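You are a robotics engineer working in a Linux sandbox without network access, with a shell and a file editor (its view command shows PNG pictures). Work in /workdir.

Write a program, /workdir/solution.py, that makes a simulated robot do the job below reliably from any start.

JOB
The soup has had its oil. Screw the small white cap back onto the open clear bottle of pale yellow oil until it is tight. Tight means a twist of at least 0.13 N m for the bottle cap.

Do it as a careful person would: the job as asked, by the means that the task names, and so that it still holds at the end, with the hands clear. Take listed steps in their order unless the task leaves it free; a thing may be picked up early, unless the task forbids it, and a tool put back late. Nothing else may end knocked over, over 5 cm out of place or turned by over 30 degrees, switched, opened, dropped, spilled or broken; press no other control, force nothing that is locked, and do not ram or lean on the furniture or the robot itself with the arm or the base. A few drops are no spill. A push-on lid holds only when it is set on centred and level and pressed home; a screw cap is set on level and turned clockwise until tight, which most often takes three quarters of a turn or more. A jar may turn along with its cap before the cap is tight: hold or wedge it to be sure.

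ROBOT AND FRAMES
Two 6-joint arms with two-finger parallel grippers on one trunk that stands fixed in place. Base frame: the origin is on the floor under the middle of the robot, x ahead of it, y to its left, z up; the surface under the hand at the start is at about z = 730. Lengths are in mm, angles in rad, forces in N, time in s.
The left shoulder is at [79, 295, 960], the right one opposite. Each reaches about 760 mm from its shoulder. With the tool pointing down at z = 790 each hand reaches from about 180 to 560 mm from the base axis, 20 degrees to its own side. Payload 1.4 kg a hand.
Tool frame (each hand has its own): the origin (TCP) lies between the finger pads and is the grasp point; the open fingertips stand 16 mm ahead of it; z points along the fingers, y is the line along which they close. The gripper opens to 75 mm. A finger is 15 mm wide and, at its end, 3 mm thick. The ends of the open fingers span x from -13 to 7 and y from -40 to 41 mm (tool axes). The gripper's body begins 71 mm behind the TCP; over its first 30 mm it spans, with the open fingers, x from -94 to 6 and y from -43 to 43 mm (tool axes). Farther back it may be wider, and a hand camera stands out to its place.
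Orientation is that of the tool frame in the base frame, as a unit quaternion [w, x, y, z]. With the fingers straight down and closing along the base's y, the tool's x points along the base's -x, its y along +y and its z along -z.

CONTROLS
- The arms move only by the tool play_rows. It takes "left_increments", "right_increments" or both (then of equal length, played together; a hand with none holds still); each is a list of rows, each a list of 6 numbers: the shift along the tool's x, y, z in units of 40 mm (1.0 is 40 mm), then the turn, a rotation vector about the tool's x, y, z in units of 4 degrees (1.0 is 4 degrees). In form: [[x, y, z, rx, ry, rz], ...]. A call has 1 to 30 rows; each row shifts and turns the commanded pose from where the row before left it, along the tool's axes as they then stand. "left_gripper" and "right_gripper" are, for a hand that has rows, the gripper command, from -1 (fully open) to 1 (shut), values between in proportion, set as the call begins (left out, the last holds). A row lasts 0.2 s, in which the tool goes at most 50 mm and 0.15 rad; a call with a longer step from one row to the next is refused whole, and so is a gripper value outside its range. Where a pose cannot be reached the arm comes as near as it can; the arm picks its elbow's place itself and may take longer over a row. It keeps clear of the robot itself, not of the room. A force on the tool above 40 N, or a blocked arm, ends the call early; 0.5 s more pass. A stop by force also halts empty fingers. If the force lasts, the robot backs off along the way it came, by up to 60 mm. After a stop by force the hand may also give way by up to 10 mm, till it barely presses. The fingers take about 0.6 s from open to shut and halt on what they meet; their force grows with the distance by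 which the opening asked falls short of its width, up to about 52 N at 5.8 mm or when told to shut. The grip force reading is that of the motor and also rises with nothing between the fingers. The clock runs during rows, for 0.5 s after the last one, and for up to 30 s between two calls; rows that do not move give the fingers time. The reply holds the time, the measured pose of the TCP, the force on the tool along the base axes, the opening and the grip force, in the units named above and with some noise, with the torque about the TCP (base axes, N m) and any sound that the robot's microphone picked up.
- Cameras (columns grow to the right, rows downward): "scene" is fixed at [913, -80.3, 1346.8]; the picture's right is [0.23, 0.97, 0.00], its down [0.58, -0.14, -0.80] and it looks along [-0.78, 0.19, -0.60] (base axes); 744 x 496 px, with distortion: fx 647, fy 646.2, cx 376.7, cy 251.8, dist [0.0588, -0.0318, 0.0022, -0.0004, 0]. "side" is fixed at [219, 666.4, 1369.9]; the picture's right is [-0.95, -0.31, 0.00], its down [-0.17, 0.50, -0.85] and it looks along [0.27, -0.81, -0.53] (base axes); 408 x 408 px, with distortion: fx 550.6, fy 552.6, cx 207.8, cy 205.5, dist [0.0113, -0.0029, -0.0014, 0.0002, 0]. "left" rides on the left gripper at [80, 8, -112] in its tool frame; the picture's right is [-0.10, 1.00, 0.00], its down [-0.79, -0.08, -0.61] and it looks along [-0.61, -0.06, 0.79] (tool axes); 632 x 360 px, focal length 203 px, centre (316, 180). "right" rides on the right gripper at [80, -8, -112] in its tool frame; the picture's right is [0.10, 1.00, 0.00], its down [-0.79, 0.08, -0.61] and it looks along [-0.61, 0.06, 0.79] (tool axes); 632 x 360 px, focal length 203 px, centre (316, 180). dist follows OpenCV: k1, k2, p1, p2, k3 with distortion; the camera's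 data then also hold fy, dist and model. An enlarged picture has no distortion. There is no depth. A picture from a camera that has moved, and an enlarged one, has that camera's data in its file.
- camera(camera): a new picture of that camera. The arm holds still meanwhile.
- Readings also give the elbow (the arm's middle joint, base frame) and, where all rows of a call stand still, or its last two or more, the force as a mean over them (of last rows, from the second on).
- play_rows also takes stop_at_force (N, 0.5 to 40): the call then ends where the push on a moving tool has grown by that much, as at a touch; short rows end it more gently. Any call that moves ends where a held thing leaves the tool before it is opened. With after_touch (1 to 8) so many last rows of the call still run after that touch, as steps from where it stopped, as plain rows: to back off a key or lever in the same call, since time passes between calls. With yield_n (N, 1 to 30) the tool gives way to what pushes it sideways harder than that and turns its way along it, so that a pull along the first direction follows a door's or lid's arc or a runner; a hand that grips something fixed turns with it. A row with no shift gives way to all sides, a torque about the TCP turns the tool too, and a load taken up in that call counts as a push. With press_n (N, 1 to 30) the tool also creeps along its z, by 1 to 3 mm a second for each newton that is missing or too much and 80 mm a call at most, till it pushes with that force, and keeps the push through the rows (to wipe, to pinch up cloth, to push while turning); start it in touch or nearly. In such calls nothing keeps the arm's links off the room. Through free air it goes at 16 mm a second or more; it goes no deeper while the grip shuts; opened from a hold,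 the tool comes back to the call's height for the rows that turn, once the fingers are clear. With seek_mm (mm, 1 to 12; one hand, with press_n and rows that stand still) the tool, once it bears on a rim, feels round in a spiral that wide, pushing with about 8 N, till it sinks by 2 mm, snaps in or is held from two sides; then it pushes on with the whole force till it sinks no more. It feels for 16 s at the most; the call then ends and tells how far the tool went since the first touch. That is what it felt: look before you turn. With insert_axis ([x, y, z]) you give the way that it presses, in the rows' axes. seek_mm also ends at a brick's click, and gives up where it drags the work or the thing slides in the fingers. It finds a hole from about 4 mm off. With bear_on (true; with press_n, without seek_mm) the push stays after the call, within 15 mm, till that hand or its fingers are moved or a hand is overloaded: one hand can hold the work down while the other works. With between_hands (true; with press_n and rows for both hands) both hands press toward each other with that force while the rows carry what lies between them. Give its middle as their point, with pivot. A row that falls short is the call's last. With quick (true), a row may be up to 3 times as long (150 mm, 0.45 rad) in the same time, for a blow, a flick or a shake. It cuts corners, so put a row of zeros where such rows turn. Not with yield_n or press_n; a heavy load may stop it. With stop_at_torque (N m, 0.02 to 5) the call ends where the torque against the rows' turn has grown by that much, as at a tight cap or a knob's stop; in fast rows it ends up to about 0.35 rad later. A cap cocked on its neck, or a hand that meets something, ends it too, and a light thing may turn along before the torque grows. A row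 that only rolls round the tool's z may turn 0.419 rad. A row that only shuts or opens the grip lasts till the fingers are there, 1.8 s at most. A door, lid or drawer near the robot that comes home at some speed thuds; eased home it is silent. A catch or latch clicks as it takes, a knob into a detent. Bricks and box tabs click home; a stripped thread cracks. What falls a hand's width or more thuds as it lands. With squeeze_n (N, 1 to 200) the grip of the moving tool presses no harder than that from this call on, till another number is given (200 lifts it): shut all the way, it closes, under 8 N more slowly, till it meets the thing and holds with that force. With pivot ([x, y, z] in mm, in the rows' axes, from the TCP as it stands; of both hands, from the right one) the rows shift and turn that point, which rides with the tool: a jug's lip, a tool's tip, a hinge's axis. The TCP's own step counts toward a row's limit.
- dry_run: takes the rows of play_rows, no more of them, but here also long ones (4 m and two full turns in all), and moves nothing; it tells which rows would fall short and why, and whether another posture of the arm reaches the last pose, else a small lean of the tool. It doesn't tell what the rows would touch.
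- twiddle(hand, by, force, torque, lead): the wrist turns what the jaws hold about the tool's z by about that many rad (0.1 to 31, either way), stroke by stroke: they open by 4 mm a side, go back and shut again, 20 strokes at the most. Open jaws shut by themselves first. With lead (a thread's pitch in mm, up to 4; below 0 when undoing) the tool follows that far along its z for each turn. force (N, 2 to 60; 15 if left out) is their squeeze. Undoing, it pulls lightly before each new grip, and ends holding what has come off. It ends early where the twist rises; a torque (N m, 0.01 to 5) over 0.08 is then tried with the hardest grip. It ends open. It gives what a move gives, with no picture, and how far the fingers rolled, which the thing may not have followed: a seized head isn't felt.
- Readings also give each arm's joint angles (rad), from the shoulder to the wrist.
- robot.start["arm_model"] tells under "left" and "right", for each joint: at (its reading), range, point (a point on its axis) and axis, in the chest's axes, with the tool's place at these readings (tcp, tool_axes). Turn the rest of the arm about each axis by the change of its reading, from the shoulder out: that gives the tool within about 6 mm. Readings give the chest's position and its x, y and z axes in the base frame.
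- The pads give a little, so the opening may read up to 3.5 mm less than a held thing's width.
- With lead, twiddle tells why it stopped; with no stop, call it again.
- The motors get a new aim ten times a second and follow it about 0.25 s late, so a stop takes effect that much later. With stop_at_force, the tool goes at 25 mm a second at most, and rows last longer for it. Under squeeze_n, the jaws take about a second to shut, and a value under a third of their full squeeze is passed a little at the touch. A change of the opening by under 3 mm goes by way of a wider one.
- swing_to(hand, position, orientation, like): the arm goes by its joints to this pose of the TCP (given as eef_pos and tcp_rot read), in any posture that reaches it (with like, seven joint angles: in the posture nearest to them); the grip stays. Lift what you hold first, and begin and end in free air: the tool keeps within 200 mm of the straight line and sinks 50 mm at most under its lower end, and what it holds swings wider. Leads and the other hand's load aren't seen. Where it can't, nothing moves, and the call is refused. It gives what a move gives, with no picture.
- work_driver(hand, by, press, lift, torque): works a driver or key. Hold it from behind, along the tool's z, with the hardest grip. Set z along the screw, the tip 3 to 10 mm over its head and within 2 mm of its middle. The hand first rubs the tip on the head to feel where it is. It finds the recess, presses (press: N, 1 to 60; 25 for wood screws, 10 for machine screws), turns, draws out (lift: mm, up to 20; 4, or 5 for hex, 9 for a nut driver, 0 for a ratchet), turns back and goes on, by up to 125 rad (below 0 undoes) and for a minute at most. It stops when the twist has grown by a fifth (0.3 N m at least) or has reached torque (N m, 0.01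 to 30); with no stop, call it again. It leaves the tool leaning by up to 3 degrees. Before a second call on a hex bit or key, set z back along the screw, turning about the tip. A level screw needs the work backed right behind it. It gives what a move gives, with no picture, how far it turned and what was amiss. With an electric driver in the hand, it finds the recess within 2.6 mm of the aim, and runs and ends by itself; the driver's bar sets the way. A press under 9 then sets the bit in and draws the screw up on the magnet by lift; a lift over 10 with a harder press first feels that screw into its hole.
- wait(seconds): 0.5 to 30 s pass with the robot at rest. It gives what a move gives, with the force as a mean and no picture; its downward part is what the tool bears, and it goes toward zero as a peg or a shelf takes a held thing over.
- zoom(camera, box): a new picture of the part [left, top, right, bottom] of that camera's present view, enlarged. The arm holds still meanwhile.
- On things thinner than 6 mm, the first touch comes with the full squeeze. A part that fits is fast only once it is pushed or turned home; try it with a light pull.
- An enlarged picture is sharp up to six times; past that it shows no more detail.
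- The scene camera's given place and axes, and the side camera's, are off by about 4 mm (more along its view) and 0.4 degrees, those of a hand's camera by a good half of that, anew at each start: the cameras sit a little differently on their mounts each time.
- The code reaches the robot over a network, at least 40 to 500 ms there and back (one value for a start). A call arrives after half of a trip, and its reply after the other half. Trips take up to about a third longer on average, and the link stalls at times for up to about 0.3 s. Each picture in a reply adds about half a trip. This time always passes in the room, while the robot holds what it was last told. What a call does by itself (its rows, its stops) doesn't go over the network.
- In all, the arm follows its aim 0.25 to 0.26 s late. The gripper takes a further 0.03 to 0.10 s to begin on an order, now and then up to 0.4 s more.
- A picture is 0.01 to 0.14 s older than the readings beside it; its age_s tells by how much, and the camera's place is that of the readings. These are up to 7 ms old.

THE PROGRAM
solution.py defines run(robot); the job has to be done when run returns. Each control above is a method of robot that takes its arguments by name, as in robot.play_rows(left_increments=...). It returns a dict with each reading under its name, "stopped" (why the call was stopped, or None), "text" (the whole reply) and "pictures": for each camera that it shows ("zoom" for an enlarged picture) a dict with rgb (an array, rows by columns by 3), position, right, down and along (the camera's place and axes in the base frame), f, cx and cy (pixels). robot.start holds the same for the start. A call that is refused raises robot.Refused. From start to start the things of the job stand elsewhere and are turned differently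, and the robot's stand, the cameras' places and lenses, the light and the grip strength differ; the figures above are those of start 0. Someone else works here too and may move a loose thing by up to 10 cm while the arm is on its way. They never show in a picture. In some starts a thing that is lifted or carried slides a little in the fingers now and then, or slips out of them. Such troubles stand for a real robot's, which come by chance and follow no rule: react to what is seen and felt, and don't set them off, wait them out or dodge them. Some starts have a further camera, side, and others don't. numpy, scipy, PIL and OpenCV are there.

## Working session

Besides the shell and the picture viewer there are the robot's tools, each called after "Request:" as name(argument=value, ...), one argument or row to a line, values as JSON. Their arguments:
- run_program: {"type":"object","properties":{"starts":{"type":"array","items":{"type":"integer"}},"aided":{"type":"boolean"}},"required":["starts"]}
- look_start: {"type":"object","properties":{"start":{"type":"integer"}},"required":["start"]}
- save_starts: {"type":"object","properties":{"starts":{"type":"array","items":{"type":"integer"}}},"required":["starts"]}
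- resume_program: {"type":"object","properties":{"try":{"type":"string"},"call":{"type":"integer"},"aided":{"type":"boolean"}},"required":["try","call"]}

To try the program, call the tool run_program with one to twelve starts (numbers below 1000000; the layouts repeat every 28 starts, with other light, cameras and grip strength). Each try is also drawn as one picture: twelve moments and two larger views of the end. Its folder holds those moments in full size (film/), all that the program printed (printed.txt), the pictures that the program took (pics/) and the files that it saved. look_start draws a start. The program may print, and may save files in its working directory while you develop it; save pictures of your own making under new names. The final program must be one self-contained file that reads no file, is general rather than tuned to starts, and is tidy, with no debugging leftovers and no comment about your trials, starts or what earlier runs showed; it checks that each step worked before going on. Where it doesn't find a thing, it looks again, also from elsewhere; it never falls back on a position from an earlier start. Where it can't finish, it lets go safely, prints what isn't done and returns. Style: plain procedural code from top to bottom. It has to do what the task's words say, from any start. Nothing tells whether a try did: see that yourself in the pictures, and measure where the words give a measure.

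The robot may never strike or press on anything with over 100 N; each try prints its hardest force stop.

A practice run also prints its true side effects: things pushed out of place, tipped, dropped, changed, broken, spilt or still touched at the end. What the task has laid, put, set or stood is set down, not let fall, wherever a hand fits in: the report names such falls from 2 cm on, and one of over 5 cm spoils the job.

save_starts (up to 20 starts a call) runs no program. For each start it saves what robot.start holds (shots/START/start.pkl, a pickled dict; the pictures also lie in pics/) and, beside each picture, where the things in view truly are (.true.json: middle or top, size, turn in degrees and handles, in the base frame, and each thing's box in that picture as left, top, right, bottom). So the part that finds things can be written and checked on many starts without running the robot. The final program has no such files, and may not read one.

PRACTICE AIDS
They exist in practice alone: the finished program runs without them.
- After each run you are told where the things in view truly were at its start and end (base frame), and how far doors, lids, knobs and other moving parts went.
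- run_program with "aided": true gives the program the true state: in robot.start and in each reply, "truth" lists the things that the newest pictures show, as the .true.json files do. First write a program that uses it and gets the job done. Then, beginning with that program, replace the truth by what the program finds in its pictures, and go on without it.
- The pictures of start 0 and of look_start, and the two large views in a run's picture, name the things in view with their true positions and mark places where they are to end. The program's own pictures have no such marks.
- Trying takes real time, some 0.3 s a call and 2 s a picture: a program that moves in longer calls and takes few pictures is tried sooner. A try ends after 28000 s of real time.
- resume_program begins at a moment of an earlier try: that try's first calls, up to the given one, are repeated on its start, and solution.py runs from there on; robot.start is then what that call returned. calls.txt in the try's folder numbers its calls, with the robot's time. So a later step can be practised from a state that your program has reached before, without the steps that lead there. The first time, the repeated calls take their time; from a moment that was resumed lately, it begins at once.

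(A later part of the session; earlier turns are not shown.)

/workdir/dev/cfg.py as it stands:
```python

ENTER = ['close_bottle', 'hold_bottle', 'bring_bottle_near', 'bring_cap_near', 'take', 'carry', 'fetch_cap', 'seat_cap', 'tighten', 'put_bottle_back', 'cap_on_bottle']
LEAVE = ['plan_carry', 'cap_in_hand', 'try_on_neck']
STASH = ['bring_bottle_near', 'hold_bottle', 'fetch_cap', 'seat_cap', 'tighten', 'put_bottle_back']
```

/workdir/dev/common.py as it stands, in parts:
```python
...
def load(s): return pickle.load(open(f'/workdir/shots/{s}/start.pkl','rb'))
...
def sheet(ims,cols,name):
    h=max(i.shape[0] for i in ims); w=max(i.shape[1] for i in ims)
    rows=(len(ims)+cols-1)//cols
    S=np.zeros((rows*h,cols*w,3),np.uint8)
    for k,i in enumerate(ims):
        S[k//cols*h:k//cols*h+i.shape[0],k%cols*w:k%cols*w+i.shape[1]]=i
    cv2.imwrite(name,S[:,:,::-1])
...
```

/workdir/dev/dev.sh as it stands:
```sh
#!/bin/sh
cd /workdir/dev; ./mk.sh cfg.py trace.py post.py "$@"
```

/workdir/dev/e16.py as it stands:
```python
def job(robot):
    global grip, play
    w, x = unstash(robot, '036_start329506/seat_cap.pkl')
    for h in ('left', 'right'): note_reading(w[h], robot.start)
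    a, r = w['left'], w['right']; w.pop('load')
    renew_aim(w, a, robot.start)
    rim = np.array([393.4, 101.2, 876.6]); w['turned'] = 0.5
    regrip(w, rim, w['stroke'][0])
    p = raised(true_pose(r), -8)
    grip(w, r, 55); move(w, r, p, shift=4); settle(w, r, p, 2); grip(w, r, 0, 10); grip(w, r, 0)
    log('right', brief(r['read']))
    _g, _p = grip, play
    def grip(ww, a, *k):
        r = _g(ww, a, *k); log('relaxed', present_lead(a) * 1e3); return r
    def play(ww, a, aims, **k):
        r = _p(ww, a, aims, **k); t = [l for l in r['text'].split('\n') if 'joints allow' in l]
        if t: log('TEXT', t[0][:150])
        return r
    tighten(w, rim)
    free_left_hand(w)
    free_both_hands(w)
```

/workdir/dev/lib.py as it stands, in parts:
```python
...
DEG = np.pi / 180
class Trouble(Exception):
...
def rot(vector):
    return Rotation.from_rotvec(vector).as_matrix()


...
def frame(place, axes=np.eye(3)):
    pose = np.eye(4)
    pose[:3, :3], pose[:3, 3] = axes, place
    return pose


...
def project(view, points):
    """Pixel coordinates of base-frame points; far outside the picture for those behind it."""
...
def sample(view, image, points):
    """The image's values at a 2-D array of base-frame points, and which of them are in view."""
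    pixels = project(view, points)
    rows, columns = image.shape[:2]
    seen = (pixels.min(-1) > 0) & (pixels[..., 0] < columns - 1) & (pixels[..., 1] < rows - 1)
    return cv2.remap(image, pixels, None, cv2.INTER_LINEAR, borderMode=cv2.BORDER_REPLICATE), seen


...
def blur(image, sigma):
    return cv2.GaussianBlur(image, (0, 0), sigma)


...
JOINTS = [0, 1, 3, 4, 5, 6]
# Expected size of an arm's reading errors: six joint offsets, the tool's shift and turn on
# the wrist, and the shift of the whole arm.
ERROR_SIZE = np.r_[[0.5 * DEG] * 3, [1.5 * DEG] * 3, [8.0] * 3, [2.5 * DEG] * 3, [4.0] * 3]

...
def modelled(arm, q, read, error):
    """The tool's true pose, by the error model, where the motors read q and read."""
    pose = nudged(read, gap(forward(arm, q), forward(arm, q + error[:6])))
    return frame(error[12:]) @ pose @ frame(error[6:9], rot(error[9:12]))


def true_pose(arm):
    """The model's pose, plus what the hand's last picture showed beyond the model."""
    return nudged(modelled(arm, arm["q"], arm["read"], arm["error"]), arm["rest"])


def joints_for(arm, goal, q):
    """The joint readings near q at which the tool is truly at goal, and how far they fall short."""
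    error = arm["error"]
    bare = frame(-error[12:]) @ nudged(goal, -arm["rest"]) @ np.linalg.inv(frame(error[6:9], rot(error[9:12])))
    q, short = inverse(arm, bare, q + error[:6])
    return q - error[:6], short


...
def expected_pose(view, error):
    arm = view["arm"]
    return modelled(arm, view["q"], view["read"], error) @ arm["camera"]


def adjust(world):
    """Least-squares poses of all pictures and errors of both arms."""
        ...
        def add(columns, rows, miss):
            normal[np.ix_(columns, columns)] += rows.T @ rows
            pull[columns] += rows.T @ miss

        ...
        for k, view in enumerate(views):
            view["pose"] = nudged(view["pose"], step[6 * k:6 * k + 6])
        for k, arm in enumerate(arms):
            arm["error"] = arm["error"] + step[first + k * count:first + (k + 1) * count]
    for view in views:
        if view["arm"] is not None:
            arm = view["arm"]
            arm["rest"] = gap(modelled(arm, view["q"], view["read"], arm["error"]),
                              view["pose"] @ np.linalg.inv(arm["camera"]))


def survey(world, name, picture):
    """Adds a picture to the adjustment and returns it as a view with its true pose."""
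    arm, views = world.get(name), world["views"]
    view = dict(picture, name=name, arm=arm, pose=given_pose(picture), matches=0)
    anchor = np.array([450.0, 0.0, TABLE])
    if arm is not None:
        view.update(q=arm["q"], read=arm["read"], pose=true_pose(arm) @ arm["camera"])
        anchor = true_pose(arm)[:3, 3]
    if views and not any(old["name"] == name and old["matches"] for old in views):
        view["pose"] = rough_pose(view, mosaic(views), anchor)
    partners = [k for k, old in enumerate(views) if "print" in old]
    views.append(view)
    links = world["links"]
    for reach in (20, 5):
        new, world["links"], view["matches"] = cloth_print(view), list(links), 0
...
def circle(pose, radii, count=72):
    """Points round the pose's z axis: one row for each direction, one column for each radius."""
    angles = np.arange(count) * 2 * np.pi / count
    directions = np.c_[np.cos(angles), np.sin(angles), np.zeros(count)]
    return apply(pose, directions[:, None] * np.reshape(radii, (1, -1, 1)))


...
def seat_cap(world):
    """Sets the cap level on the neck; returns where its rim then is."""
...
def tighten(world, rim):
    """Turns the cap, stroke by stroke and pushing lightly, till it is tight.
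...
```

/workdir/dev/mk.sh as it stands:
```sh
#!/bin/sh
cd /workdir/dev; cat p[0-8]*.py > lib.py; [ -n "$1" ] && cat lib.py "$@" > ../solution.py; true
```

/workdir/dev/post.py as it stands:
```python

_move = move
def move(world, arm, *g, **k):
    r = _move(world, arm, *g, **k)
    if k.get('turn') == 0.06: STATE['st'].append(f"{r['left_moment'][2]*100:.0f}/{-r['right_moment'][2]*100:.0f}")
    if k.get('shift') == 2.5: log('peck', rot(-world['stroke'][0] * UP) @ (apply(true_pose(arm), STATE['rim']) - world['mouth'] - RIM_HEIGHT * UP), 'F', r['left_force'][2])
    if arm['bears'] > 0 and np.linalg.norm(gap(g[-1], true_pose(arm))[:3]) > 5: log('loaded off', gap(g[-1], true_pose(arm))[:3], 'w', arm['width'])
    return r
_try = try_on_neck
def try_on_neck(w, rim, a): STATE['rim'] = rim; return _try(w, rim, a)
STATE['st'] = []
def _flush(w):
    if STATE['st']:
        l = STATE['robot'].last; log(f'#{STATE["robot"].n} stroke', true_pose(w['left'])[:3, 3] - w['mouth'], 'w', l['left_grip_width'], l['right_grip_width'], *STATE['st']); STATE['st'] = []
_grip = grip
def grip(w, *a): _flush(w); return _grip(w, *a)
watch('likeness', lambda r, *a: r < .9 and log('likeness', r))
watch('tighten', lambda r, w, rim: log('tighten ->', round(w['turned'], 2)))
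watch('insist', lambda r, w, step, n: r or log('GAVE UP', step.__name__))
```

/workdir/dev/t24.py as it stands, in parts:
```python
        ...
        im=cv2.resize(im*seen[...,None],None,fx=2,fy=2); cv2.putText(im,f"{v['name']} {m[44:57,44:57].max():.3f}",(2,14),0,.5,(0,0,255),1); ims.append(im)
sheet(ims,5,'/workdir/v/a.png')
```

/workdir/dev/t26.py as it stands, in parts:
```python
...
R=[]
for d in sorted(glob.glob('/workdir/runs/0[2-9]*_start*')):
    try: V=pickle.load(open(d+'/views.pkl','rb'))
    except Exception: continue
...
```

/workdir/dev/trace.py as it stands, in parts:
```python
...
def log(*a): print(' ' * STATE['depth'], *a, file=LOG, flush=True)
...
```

```bash
cd /workdir/dev; cut -c1-110 ../runs/050_start697748/log.txt
```

```text
 start 155.1 w 45.7 f 0.1 F [-9.5, 3.2, 2.0] [577.6, 140.3, 755.2]
 shut 22 158.3 w 24.4 f 18.3 F [1.2, 0.0, 2.2] [580.8, 140.8, 755.5]
     159.5 w 24.4 f 18.3 F [-0.8, -0.7, 2.0] [580.7, 139.7, 755.6]
     160.7 w 24.4 f 17.5 F [-1.2, 0.8, 0.6] [580.7, 139.7, 755.6]
     161.9 w 24.4 f 17.4 F [-1.6, -0.4, 1.2] [580.7, 139.7, 755.6]
     163.2 w 24.4 f 17.4 F [-1.6, 0.3, 2.0] [580.7, 139.7, 755.6]
 open 165.2 w 45.4 f 0.1 F [-1.4, -0.4, 0.7] [580.6, 139.6, 755.6]
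 shut 22 168.4 w 24.7 f 17.7 F [-1.7, 0.0, 1.4] [580.7, 139.6, 755.5]
     169.6 w 24.7 f 18.2 F [-1.6, 0.1, 0.1] [580.7, 139.6, 755.5]
     170.8 w 24.7 f 18.3 F [-1.4, -0.2, 1.1] [580.7, 139.6, 755.4]
     172.1 w 24.7 f 18.4 F [-2.0, 0.4, 1.3] [580.7, 139.6, 755.4]
     173.3 w 24.7 f 18.2 F [-1.8, 0.2, 1.0] [580.7, 139.6, 755.4]
 open 175.3 w 45.8 f 0.0 F [-1.0, 0.9, 0.7] [580.6, 139.5, 755.4]
 shut 28 178.1 w 24.6 f 29.4 F [-3.8, 1.5, 0.2] [580.7, 139.8, 755.3]
     179.3 w 24.6 f 29.7 F [-4.7, 2.4, 1.7] [580.7, 139.8, 755.3]
     180.7 w 24.6 f 28.9 F [4.2, -1.2, -0.7] [580.5, 139.1, 755.7]
     181.9 w 24.6 f 29.3 F [-0.2, 0.2, 0.7] [580.7, 139.7, 755.5]
     183.1 w 24.6 f 29.7 F [-1.9, 0.9, 0.9] [580.7, 139.7, 755.4]
 open 185.2 w 40.5 f 0.0 F [-0.9, 0.1, 0.4] [580.7, 139.6, 755.4]
 shut 28 187.8 w 24.4 f 29.5 F [-2.7, 0.9, 0.1] [580.7, 139.5, 755.3]
     189.0 w 24.4 f 29.9 F [-2.0, 0.6, 0.7] [580.7, 139.5, 755.3]
     190.2 w 24.4 f 29.5 F [-2.8, 1.4, 0.7] [580.7, 139.5, 755.3]
     191.4 w 24.4 f 29.1 F [-3.5, 0.6, 1.3] [580.7, 139.5, 755.3]
     192.6 w 24.4 f 29.9 F [-2.5, 0.6, 1.5] [580.7, 139.5, 755.3]
 open 194.6 w 40.6 f 0.2 F [-0.7, 0.1, 0.8] [580.7, 139.5, 755.3]
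 shut 22 197.9 w 24.8 f 18.1 F [4.0, -1.8, -0.3] [580.7, 139.2, 755.6]
     199.1 w 24.8 f 17.9 F [-1.6, 0.4, 0.2] [580.8, 139.6, 755.2]
     200.2 w 24.8 f 18.0 F [-1.9, 0.4, 0.5] [580.8, 139.6, 755.2]
     201.4 w 24.8 f 18.1 F [-1.3, 0.3, 0.5] [580.8, 139.6, 755.2]
     202.7 w 24.8 f 18.3 F [-2.0, 0.4, 1.6] [580.8, 139.6, 755.2]
 open 204.7 w 45.7 f 0.1 F [-0.7, 0.4, -0.2] [580.7, 139.5, 755.2]
 end 30 204.7 real 85
```

```bash
cd /workdir/dev; cat > e21.py <<'E'

def job(robot):
    Z=[[0]*6]
    def show(r): return f"{r['t']:.1f}:{r['left_grip_width']}/{r['left_grip_force']:.0f}"
    for k,(sq,n,op) in enumerate([(22,4,46),(22,4,46),(28,4,40),(28,4,40),(28,4,40),(28,3,40),(28,2,40),(28,5,40),(28,6,40),(28,8,40),(28,10,40),(22,10,46),(22,6,46)]):
        out=[show(robot.play_rows(left_increments=Z*4,left_gripper=1-2*op/75,squeeze_n=200))]
        out+=[show(robot.play_rows(left_increments=[[0.01*(-1)**k,0,0,0,0,0]]+Z*(n-1),left_gripper=1.0,squeeze_n=sq))]
        out+=[show(robot.play_rows(left_increments=Z)) for _ in range(3)]
        log(sq,n,op,*out)
E
./dev.sh e21.py
```

```text
(no output)
```

Request:
resume_program(
  try="049_start697748",
  call=40,
)

```text
start 697748: the program ran to its end; ended at 273 s after 65 calls; force stops 0; side effects: none; picture: runs/051_start697748/film.png
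truly, at the start (base frame, mm): almond oil bottle middle [355.0, -12.0, 802.0], turned -74.0 degrees; marrow piece middle [461.0, -141.0, 825.0], turned 90.0 degrees; green pepper piece middle [489.0, -102.0, 824.0], turned 90.0 degrees; bottle cap middle [452.0, -256.0, 867.0], turned 87.0 degrees; tomato piece middle [484.0, -145.0, 821.0], turned 90.0 degrees; marrow piece middle [500.0, -123.0, 823.0], turned 90.0 degrees; cabbage piece middle [505.0, -74.0, 825.0], turned 90.0 degrees; cabbage piece middle [518.0, -100.0, 825.0], turned 90.0 degrees; marrow piece middle [498.0, -181.0, 824.0], turned 90.0 degrees; onion piece middle [521.0, -55.0, 823.0], turned 90.0 degrees; onion piece middle [528.0, -80.0, 823.0], turned 90.0 degrees; tomato piece middle [528.0, -143.0, 820.0], turned 90.0 degrees; marrow piece middle [536.0, -110.0, 825.0], turned 90.0 degrees; olive oil bottle middle [452.0, -256.0, 804.0], turned 87.0 degrees; marrow piece middle [516.0, -201.0, 825.0], turned 90.0 degrees; onion piece middle [526.0, -178.0, 823.0], turned 90.0 degrees
truly, at the end (base frame, mm): almond oil bottle middle [355.0, -12.0, 802.0], turned -74.0 degrees; bottle cap middle [629.0, 126.0, 738.0], turned -67.0 degrees; marrow piece middle [558.0, -42.0, 825.0], turned 90.0 degrees; bottle cap middle [452.0, -256.0, 867.0], turned 87.0 degrees; pumpkin piece middle [556.0, -62.0, 822.0], turned 90.0 degrees; onion piece middle [521.0, -55.0, 823.0], turned 90.0 degrees; marrow piece middle [598.0, -71.0, 824.0], turned 90.0 degrees; bread slice middle [677.0, -73.0, 759.0]; onion piece middle [528.0, -80.0, 823.0], turned 90.0 degrees; cabbage piece middle [505.0, -74.0, 825.0], turned 90.0 degrees; marrow piece middle [593.0, -90.0, 823.0], turned 90.0 degrees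; tomato piece middle [551.0, -90.0, 822.0], turned 90.0 degrees; soup spoon middle [745.0, 331.0, 741.0], turned 172.0 degrees; cabbage piece middle [518.0, -100.0, 825.0], turned 90.0 degrees; marrow piece middle [617.0, -107.0, 824.0], turned 90.0 degrees; olive oil bottle middle [452.0, -256.0, 804.0], turned 87.0 degrees
```

```bash
cd /workdir/dev; cut -c1-110 ../runs/051_start697748/log.txt
```

```text
 22 4 46 156.9:45.7/0 160.2:24.3/18 161.5:24.3/18 162.8:24.3/17 163.9:24.3/18
 22 4 46 165.9:46.4/0 169.1:24.3/18 170.3:24.3/18 171.6:24.3/18 172.8:24.3/18
 28 4 40 175.2:40.5/0 177.8:23.9/30 179.1:23.9/29 180.2:23.9/29 181.4:23.9/29
 28 4 40 183.5:40.0/0 186.2:24.2/29 187.5:24.2/29 188.7:24.2/29 189.9:24.2/29
 28 4 40 192.3:40.2/0 195.1:24.2/29 196.4:24.2/29 197.6:24.2/29 198.8:24.2/29
 28 3 40 200.8:40.1/0 203.2:24.1/29 204.4:24.1/29 205.7:24.1/29 206.8:24.1/29
 28 2 40 209.2:40.2/0 211.4:24.2/29 212.6:24.2/29 213.8:24.2/29 215.0:24.2/29
 28 5 40 217.4:40.3/0 220.4:24.1/28 221.6:24.1/29 222.8:24.1/28 224.0:24.1/28
 28 6 40 226.0:40.2/0 229.0:23.5/29 230.3:23.5/29 231.5:23.5/28 232.7:23.5/28
 28 8 40 234.6:40.4/0 238.2:23.3/29 239.4:23.3/29 240.6:23.3/29 241.8:23.3/29
 28 10 40 244.3:40.2/0 248.2:23.2/29 249.5:23.2/29 250.7:23.2/29 251.9:23.2/29
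 22 10 46 253.9:46.3/0 258.6:23.3/18 260.2:23.3/18 261.4:23.3/18 262.7:23.3/18
 22 6 46 264.7:45.9/0 269.5:0.2/0 270.6:0.2/0 271.9:0.2/0 273.1:0.2/0
 end 65 273.1 real 198
```

```bash
cd /workdir/dev; cat > t27.py <<'E'
import glob,re,pickle,numpy as np,cv2
from lib import *
from common import sheet
ims=[]
for n in ('049_start697748','049_start80014','049_start122822','049_start211828','049_start550539','049_start228493','047_start777738','049_start669451'):
    d='/workdir/runs/'+n; V=pickle.load(open(d+'/views.pkl','rb')); W=pickle.load(open(d+'/seat_cap.pkl','rb'))[0]; arm=W['left']
    v=[v for t,v in V if re.fullmatch(r'\d+cap',t) and v['guess'][2]>900][0]
    im=(255*(v['rgb']/255.)**0.6).astype(np.uint8).copy(); u=dict(v,pose=arm['camera']); w=arm['width']/2
    for s in (-1,1):
        p=project(u,np.array([[7,s*w,-10],[7,s*w,16],[-5,s*w,16]]))
        cv2.polylines(im,[(p*8).astype(np.int32)],False,(0,255,0),1,cv2.LINE_AA,3)
    im=im[:,156:476].copy(); cv2.putText(im,n[9:],(2,14),0,.5,(255,0,0),1); ims.append(im); print(n,arm['camera'][:3,3].round(1),arm['error'][6:9].round(1))
sheet(ims,4,'/workdir/v/a.png')
E
python3 t27.py
```

```text
049_start697748 [  79.1    8.6 -112.7] [-8.1 -1.4  4.6]
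049_start80014 [  78.9    7.2 -112.2] [ 2.4 -2.7 -4.2]
049_start122822 [  79.     8.1 -112.1] [-0.6  1.   0.2]
049_start211828 [  79.2    8.3 -112.4] [ 0.7 -2.8 -0.8]
049_start550539 [  79.7    8.4 -112.6] [-0.9 -2.   1.1]
049_start228493 [  79.4    8.8 -112.5] [ 1.7 -2.6 -1.5]
047_start777738 [  78.8    8.2 -112.2] [-1.1  1.2 -5.1]
049_start669451 [  79.1    9.  -112.5] [-0.6  0.2 -0.9]
```

View /workdir/v/a.png

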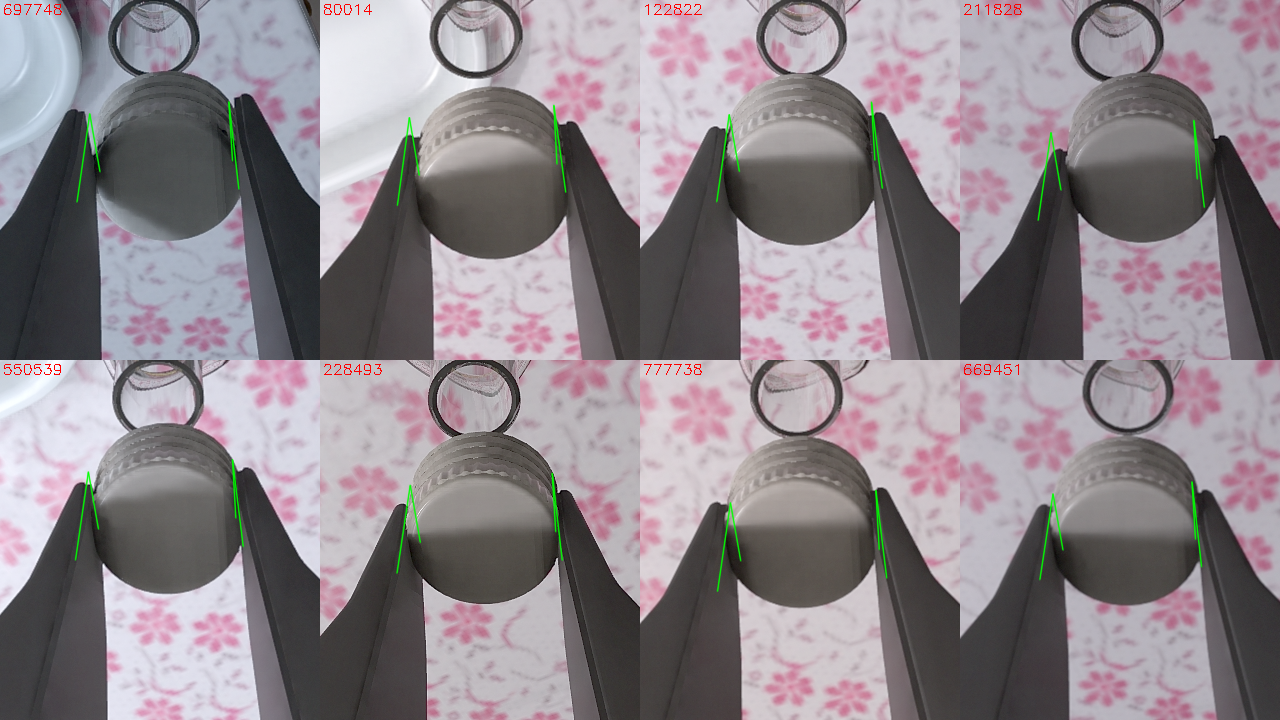

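```bash
cd /workdir/dev; cat > t28.py <<'E'
# per start: the hand pictures taken with open jaws during the first look round
import glob,re,pickle,json,numpy as np,cv2
out=[];seen=set()
for d in sorted(glob.glob('/workdir/runs/0[2-4]*_start*'))[::-1]:
    s=int(d.split('start')[-1])
    try:
        if s in seen or '#0 t=0 close_bottle' not in open(d+'/log.txt').read(): continue
        W=pickle.load(open(d+'/tighten.pkl','rb'))[0]
    except Exception: continue
    seen.add(s); rec={'s':s}
    for h in ('left','right'):
        rec[h]=dict(pics=[{k:v[k] for k in ('rgb','f','cx','cy')} for v in W['views'] if v['name']==h][:3],camera=W[h]['camera'],error=W[h]['error'])
    out.append(rec)
pickle.dump(out,open('/workdir/v/tips.pkl','wb')); print(len(out), {(r['left']['pics'][0]['f'],r['left']['pics'][0]['cx']) for r in out})
from common import sheet
ims=[]
for r in [r for r in out if r['s'] in (697748,211828,349908)]:
    for h in ('left','right'):
        for p in r[h]['pics']: ims.append(cv2.resize((255*(p['rgb'][120:200,230:400]/255.)**.6).astype(np.uint8),None,fx=1.25,fy=1.25))
sheet(ims,6,'/workdir/v/a.png')
E
python3 t28.py
```

```text
72 {(202.9, 316.0)}
```

View /workdir/v/a.png

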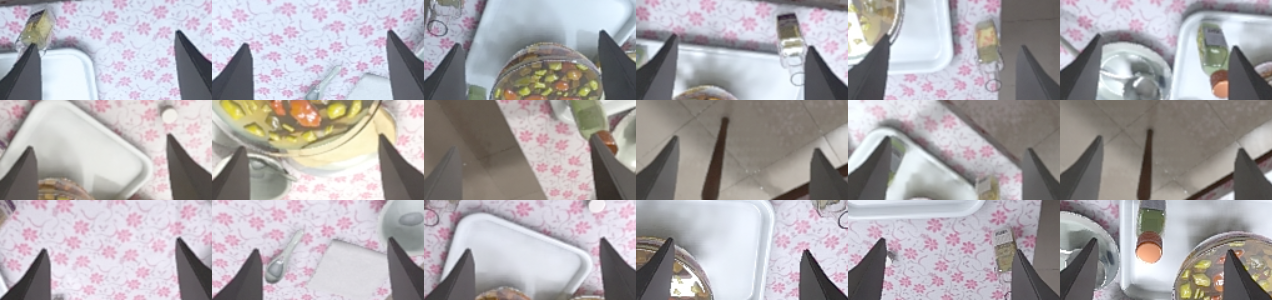

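```bash
cd /workdir/dev; cat > t29.py <<'E'
import pickle,numpy as np,cv2,sys
from lib import *
from common import sheet
D=pickle.load(open('/workdir/v/tips.pkl','rb'))
# corners of the finger's outline: (x, y, z)
def outline(C):
    t=np.linspace(0.1,1,10)[:,None]; P=[];N=[]
    for sign in (-1,1):
        for a,b,out in C:
            a,b=np.array(a)*[1,sign,1],np.array(b)*[1,sign,1]; P.append(a+t*(b-a)); N.append(np.tile(np.array(out)*[1,sign,1],(10,1)))
    return np.vstack(P),np.vstack(N)
C=[((7,40.5,16),(7,47,-3),(0,1,0)),((-5,37.5,16),(-22,37.5,-3),(0,-1,0)),((7,37.5,16),(-5,37.5,16),(0,-1,0))]
P,N=outline(C)
def fit(cam,pics):
    light=blur(np.log(np.max([p['rgb'].mean(2) for p in pics],0)+15).astype(np.float32),0.7); view=dict(pics[0],pose=cam); best=np.zeros(3)
    for step in (1.2,0.25):
        S=best+step*np.mgrid[-10:11,-10:11,-10:11].reshape(3,-1).T
        o,i=(sample(view,light,P+k*N-S[:,None])[0] for k in (1,-1))
        sc=(o-i).mean(1); best=S[sc.argmax()]
    return best,sc.max()
if __name__=='__main__':
  ims=[]
  for h in ('left','right'):
    cam=np.mean([r[h]['camera'] for r in D],0); print(h,cam[:3,3].round(1),np.std([r[h]['camera'][:3,3] for r in D],0).round(2))
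    F=np.array([fit(r[h]['camera'],r[h]['pics'])[0] for r in D]); F1=np.array([fit(r[h]['camera'],r[h]['pics'][:1])[0] for r in D]); E=np.array([r[h]['error'][6:9] for r in D])
    print(' mean',F.mean(0).round(2),'std',F.std(0).round(2),'first-only diff std',(F1-F).std(0).round(2),'max',np.abs(F1-F).max(0).round(1))
    print(' err mean',E.mean(0).round(2),'std',E.std(0).round(2),'corr',[round(np.corrcoef(F[:,k],E[:,k])[0,1],2) for k in range(3)],'resid',(E-F).std(0).round(2))
    for k in np.argsort(-np.abs(F[:,0]-F[:,0].mean()))[:4]:
        r=D[k]; print('  ',r['s'],(F[k]-F.mean(0)).round(1),E[k].round(1))
        if len(ims)%4<4 and h=='left':
            im=np.max([p['rgb'] for p in r[h]['pics']],0); z=cv2.resize((255*(im[130:190,230:400]/255.)**.6).astype(np.uint8),None,fx=3.7,fy=3.7)
            for p in project(dict(r[h]['pics'][0],pose=r[h]['camera']),P-F[k]): cv2.circle(z,tuple(((p-[230,130]+.5)*3.7).astype(int)),1,(0,255,0),-1)
            ims.append(z)
  sheet(ims,2,'/workdir/v/a.png')
E
time python3 t29.py
```

```text
left [  79.5    7.9 -112.5] [0.57 0.66 0.19]
 mean [2.88 0.12 4.48] std [2.1  1.58 2.58] first-only diff std [0.16 0.07 0.61] max [0.2 0.2 2.7]
 err mean [-1.03 -0.42 -0.68] std [2.11 1.9  2.66] corr [np.float64(0.98), np.float64(0.81), np.float64(0.83)] resid [0.46 1.11 1.52]
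   697748 [-6.7 -0.6  5.9] [-8.6 -1.   5.1]
   238 [-6.   1.1  5.6] [-7.   1.2  3.8]
   76 [-5.3 -0.1  4.6] [-6.3 -0.4  6.5]
   29 [ 4.1  0.4 -1.8] [ 2.7  1.4 -2.5]
right [  79.5   -7.7 -112.6] [0.41 0.4  0.18]
 mean [3.03 0.18 4.43] std [1.83 1.31 2.43] first-only diff std [0.22 0.14 0.63] max [0.7 0.2 2.3]
 err mean [-0.89  1.82 -1.83] std [2.01 1.69 2.42] corr [np.float64(0.85), np.float64(0.77), np.float64(0.76)] resid [1.06 1.08 1.7 ]
   613357 [-4.7  0.1  6.4] [-6.1  0.9  3.8]
   24 [-4.7 -0.2  3. ] [-6.9 -0.3  0.1]
   64 [-4.5  0.1  3.5] [-4.2  2.7  3.5]
   125330 [4.2 0.5 1.6] [ 2.7  1.  -1.2]
real	2m1.013s
user	1m42.237s
sys	0m22.618s
```

View /workdir/v/a.png

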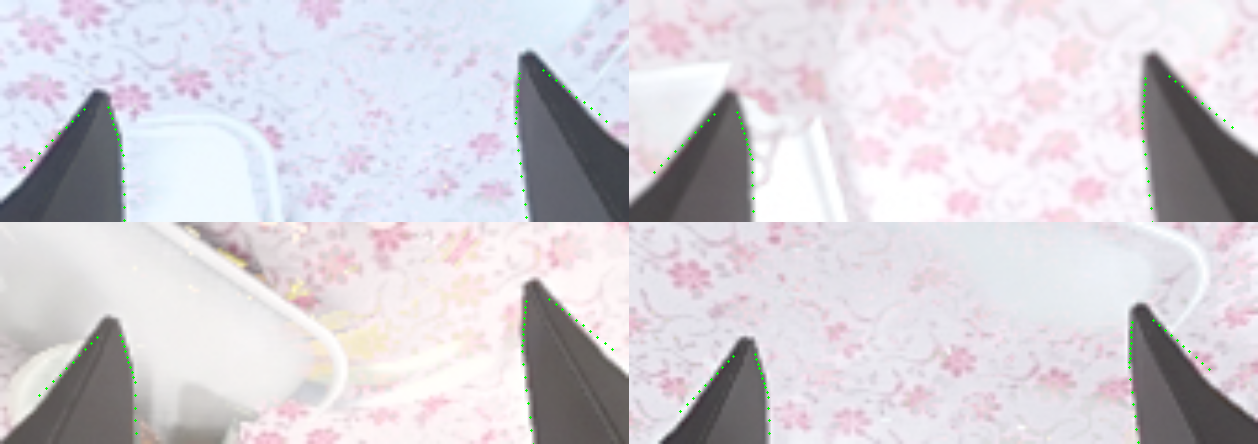

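```bash
cd /workdir/dev; cp lib.py lib_049.bak; python3 - <<'E'
s=open('p2_arm.py').read()
def rep(a,b):
    global s
    assert s.count(a)==1,a
    s=s.replace(a,b)
rep('''# Expected size of an arm's reading errors: six joint offsets, the tool's shift and turn on
# the wrist, and the shift of the whole arm.
ERROR_SIZE = np.r_[[0.5 * DEG] * 3, [1.5 * DEG] * 3, [8.0] * 3, [2.5 * DEG] * 3, [4.0] * 3]''',
'''# Expected size of an arm's reading errors: six joint offsets, the hand camera's shift on its
# mount, the tool's turn on the wrist, and the shift of the whole arm.
ERROR_SIZE = np.r_[[0.5 * DEG] * 3, [1.5 * DEG] * 3, 2.0, 2.0, 4.0, [2.5 * DEG] * 3, [4.0] * 3]''')
rep('''    return frame(error[12:]) @ pose @ frame(error[6:9], rot(error[9:12]))
''','''    return frame(error[12:]) @ pose @ frame(0, rot(error[9:12]))


def mount(arm, error):
    """The hand camera's true pose in the tool frame, by the error model."""
    return arm["camera"] @ frame(error[6:9])
''')
rep('''np.linalg.inv(frame(error[6:9], rot(error[9:12])))''','''frame(0, rot(-error[9:12]))''')
open('p2_arm.py','w').write(s)
s=open('p3_survey.py').read()
rep('''view["read"], error) @ arm["camera"]''','''view["read"], error) @ mount(arm, error)''')
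rep('''view["pose"] @ np.linalg.inv(arm["camera"]))''','''view["pose"] @ np.linalg.inv(mount(arm, arm["error"])))''')
rep('''pose=true_pose(arm) @ arm["camera"])''','''pose=true_pose(arm) @ mount(arm, arm["error"]))''')
open('p3_survey.py','w').write(s)
E
./mk.sh; cat > t30.py <<'E'
# reference: camera shift from the two fingertip apexes
import pickle,numpy as np,cv2
from lib import *
D=pickle.load(open('/workdir/v/tips.pkl','rb')); out={}
for h in ('left','right'):
    cam=frame([80,8 if h=='left' else -8,-112],D[0][h]['camera'][:3,:3]); view=dict(D[0][h]['pics'][0],pose=cam)
    tips=np.array([[6,-39,14.],[6,39,14]]); p0=project(view,tips)
    def dark(r):
        g=np.max([p['rgb'].mean(2) for p in r[h]['pics']],0).astype(np.float32); return cv2.resize(g[110:200,220:410],None,fx=5,fy=5,interpolation=cv2.INTER_CUBIC)
    def mask(g,k):
        c=((p0[k]-[220,110])*5).astype(int); w=g[c[1]-60:c[1]+110,c[0]-90:c[0]+90]; lo,hi=np.percentile(w,5),np.percentile(w,60); return np.clip((w-lo)/(hi-lo),.35,.65)
    ref=dark(D[5]); U=[]
    for r in D:
        g=dark(r); u=[]
        for k in (0,1):
            sc=cv2.matchTemplate(mask(g,k),mask(ref,k)[40:-50,45:-45],cv2.TM_SQDIFF); u+=list(np.array(cv2.minMaxLoc(sc)[2])/5)
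        U.append(u)
    U=np.array(U); U-=U.mean(0)
    J=np.array([(project(view,tips-d)-p0).ravel() for d in np.eye(3)]).T
    S=np.linalg.lstsq(J,U.T,rcond=None)[0].T; print(h,'std',S.std(0).round(2),'in camera axes',(S@cam[:3,:3]).std(0).round(2),'resid px',(U-S@J.T).std().round(2))
    for r,s in zip(D,S): out[r['s'],h]=cam[:3,3]+s
pickle.dump(out,open('/workdir/v/mounts.pkl','wb'))
E
python3 t30.py; cat > t31.py <<'E'
import glob,pickle,numpy as np,sys
import lib
from multiprocessing import Pool
M=pickle.load(open('/workdir/v/mounts.pkl','rb')); dirs={}
for d in sorted(glob.glob('/workdir/runs/0[2-4]*_start*')):
    if glob.glob(d+'/tighten.pkl') and '#0 t=0 close_bottle' in open(d+'/log.txt').read(): dirs[int(d.split('start')[-1])]=d
def one(s):
    out=[]
    for st in ('bring_bottle_near','tighten'):
        W=pickle.load(open(f'{dirs[s]}/{st}.pkl','rb'))[0]
        for h in ('left','right'): W[h]['error'][6:9]=W[h]['error'][6:9]@W[h]['camera'][:3,:3]
        for v in W['views']: v.pop('slope',None)
        lib.adjust(W)
        out.append([lib.mount(W[h],W[h]['error'])[:3,3]-M[s,h] for h in ('left','right')])
    out.append([W[h]['camera'][:3,3]-M[s,h] for h in ('left','right')])
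    return out
if __name__=='__main__':
    R=np.array(Pool(2).map(one,[s for s in dirs if (s,'left') in M]))
    for i,n in enumerate(('first look','tighten','uncorrected')):
        for j,h in enumerate(('left','right')): print(n,h,'mean',R[:,i,j].mean(0).round(2),'std',R[:,i,j].std(0).round(2),'max',np.abs(R[:,i,j]).max(0).round(1))
E
time python3 t31.py
```

```text
left std [2.06 1.25 2.31] in camera axes [1.21 1.21 2.86] resid px 0.29
right std [1.78 1.18 2.09] in camera axes [1.18 1.44 2.33] resid px 0.15
first look left mean [-0.43 -0.13 -0.5 ] std [0.94 0.94 1.53] max [2.5 2.4 4.4]
first look right mean [-1.38  1.39  0.77] std [0.97 0.89 1.71] max [3.1 3.2 4.8]
tighten left mean [-1.4  -0.44 -0.68] std [0.78 0.93 1.38] max [2.8 2.8 3.6]
tighten right mean [-1.12  1.5  -1.9 ] std [0.98 0.89 1.15] max [2.8 3.3 4.9]
uncorrected left mean [-0.48 -0.1  -0.46] std [2.05 1.46 2.35] max [6.3 3.6 6.8]
uncorrected right mean [-0.55  0.26 -0.6 ] std [1.84 1.28 2.12] max [4.7 3.2 7.1]
real	0m36.350s
user	1m3.987s
sys	0m3.233s
```

```bash
cd /workdir/dev; ls; wc -l p[0-8]*.py; cat dev.sh mk.sh cfg.py
```

```text
cache.py
capset.py
cfg.py
common.py
dbg.py
dev.sh
e1.py
e10.py
e11.py
e12.py
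e13.py
e14.py
e15.py
e16.py
e17.py
e18.py
e19.py
e2.py
e20.py
e21.py
e3.py
e4.py
e5.py
e6.py
e7.py
e8.py
e9.py
kin.py
last.sh
lib.py
lib_032.bak
lib_049.bak
mk.sh
old_p8.txt
oldlib.py
p0_head.py
p1_cam.py
p2_arm.py
p3_survey.py
p4_move.py
p5_see.py
p6_find.py
p7_plan.py
p8_job.py
post.py
reg.py
sum.py
sv.py
t1.py
t10.py
t11.py
t12.py
t13.py
t14.py
t15.py
t16.py
t17.py
t18.py
t19.py
t2.py
t20.py
t21.py
t22.py
t23.py
t24.py
t25.py
t26.py
t27.py
t28.py
t29.py
t3.py
t30.py
t31.py
t4.py
t5.py
t6.py
t7.py
t8.py
t9.py
trace.py
x1.py
   70 p0_head.py
   46 p1_cam.py
  104 p2_arm.py
  203 p3_survey.py
  161 p4_move.py
  125 p5_see.py
  134 p6_find.py
  104 p7_plan.py
  446 p8_job.py
 1393 total
#!/bin/sh
cd /workdir/dev; ./mk.sh cfg.py trace.py post.py "$@"
#!/bin/sh
cd /workdir/dev; cat p[0-8]*.py > lib.py; [ -n "$1" ] && cat lib.py "$@" > ../solution.py; true

ENTER = ['close_bottle', 'hold_bottle', 'bring_bottle_near', 'bring_cap_near', 'take', 'carry', 'fetch_cap', 'seat_cap', 'tighten', 'put_bottle_back', 'cap_on_bottle']
LEAVE = ['plan_carry', 'cap_in_hand', 'try_on_neck']
STASH = ['bring_bottle_near', 'hold_bottle', 'fetch_cap', 'seat_cap', 'tighten', 'put_bottle_back']
```

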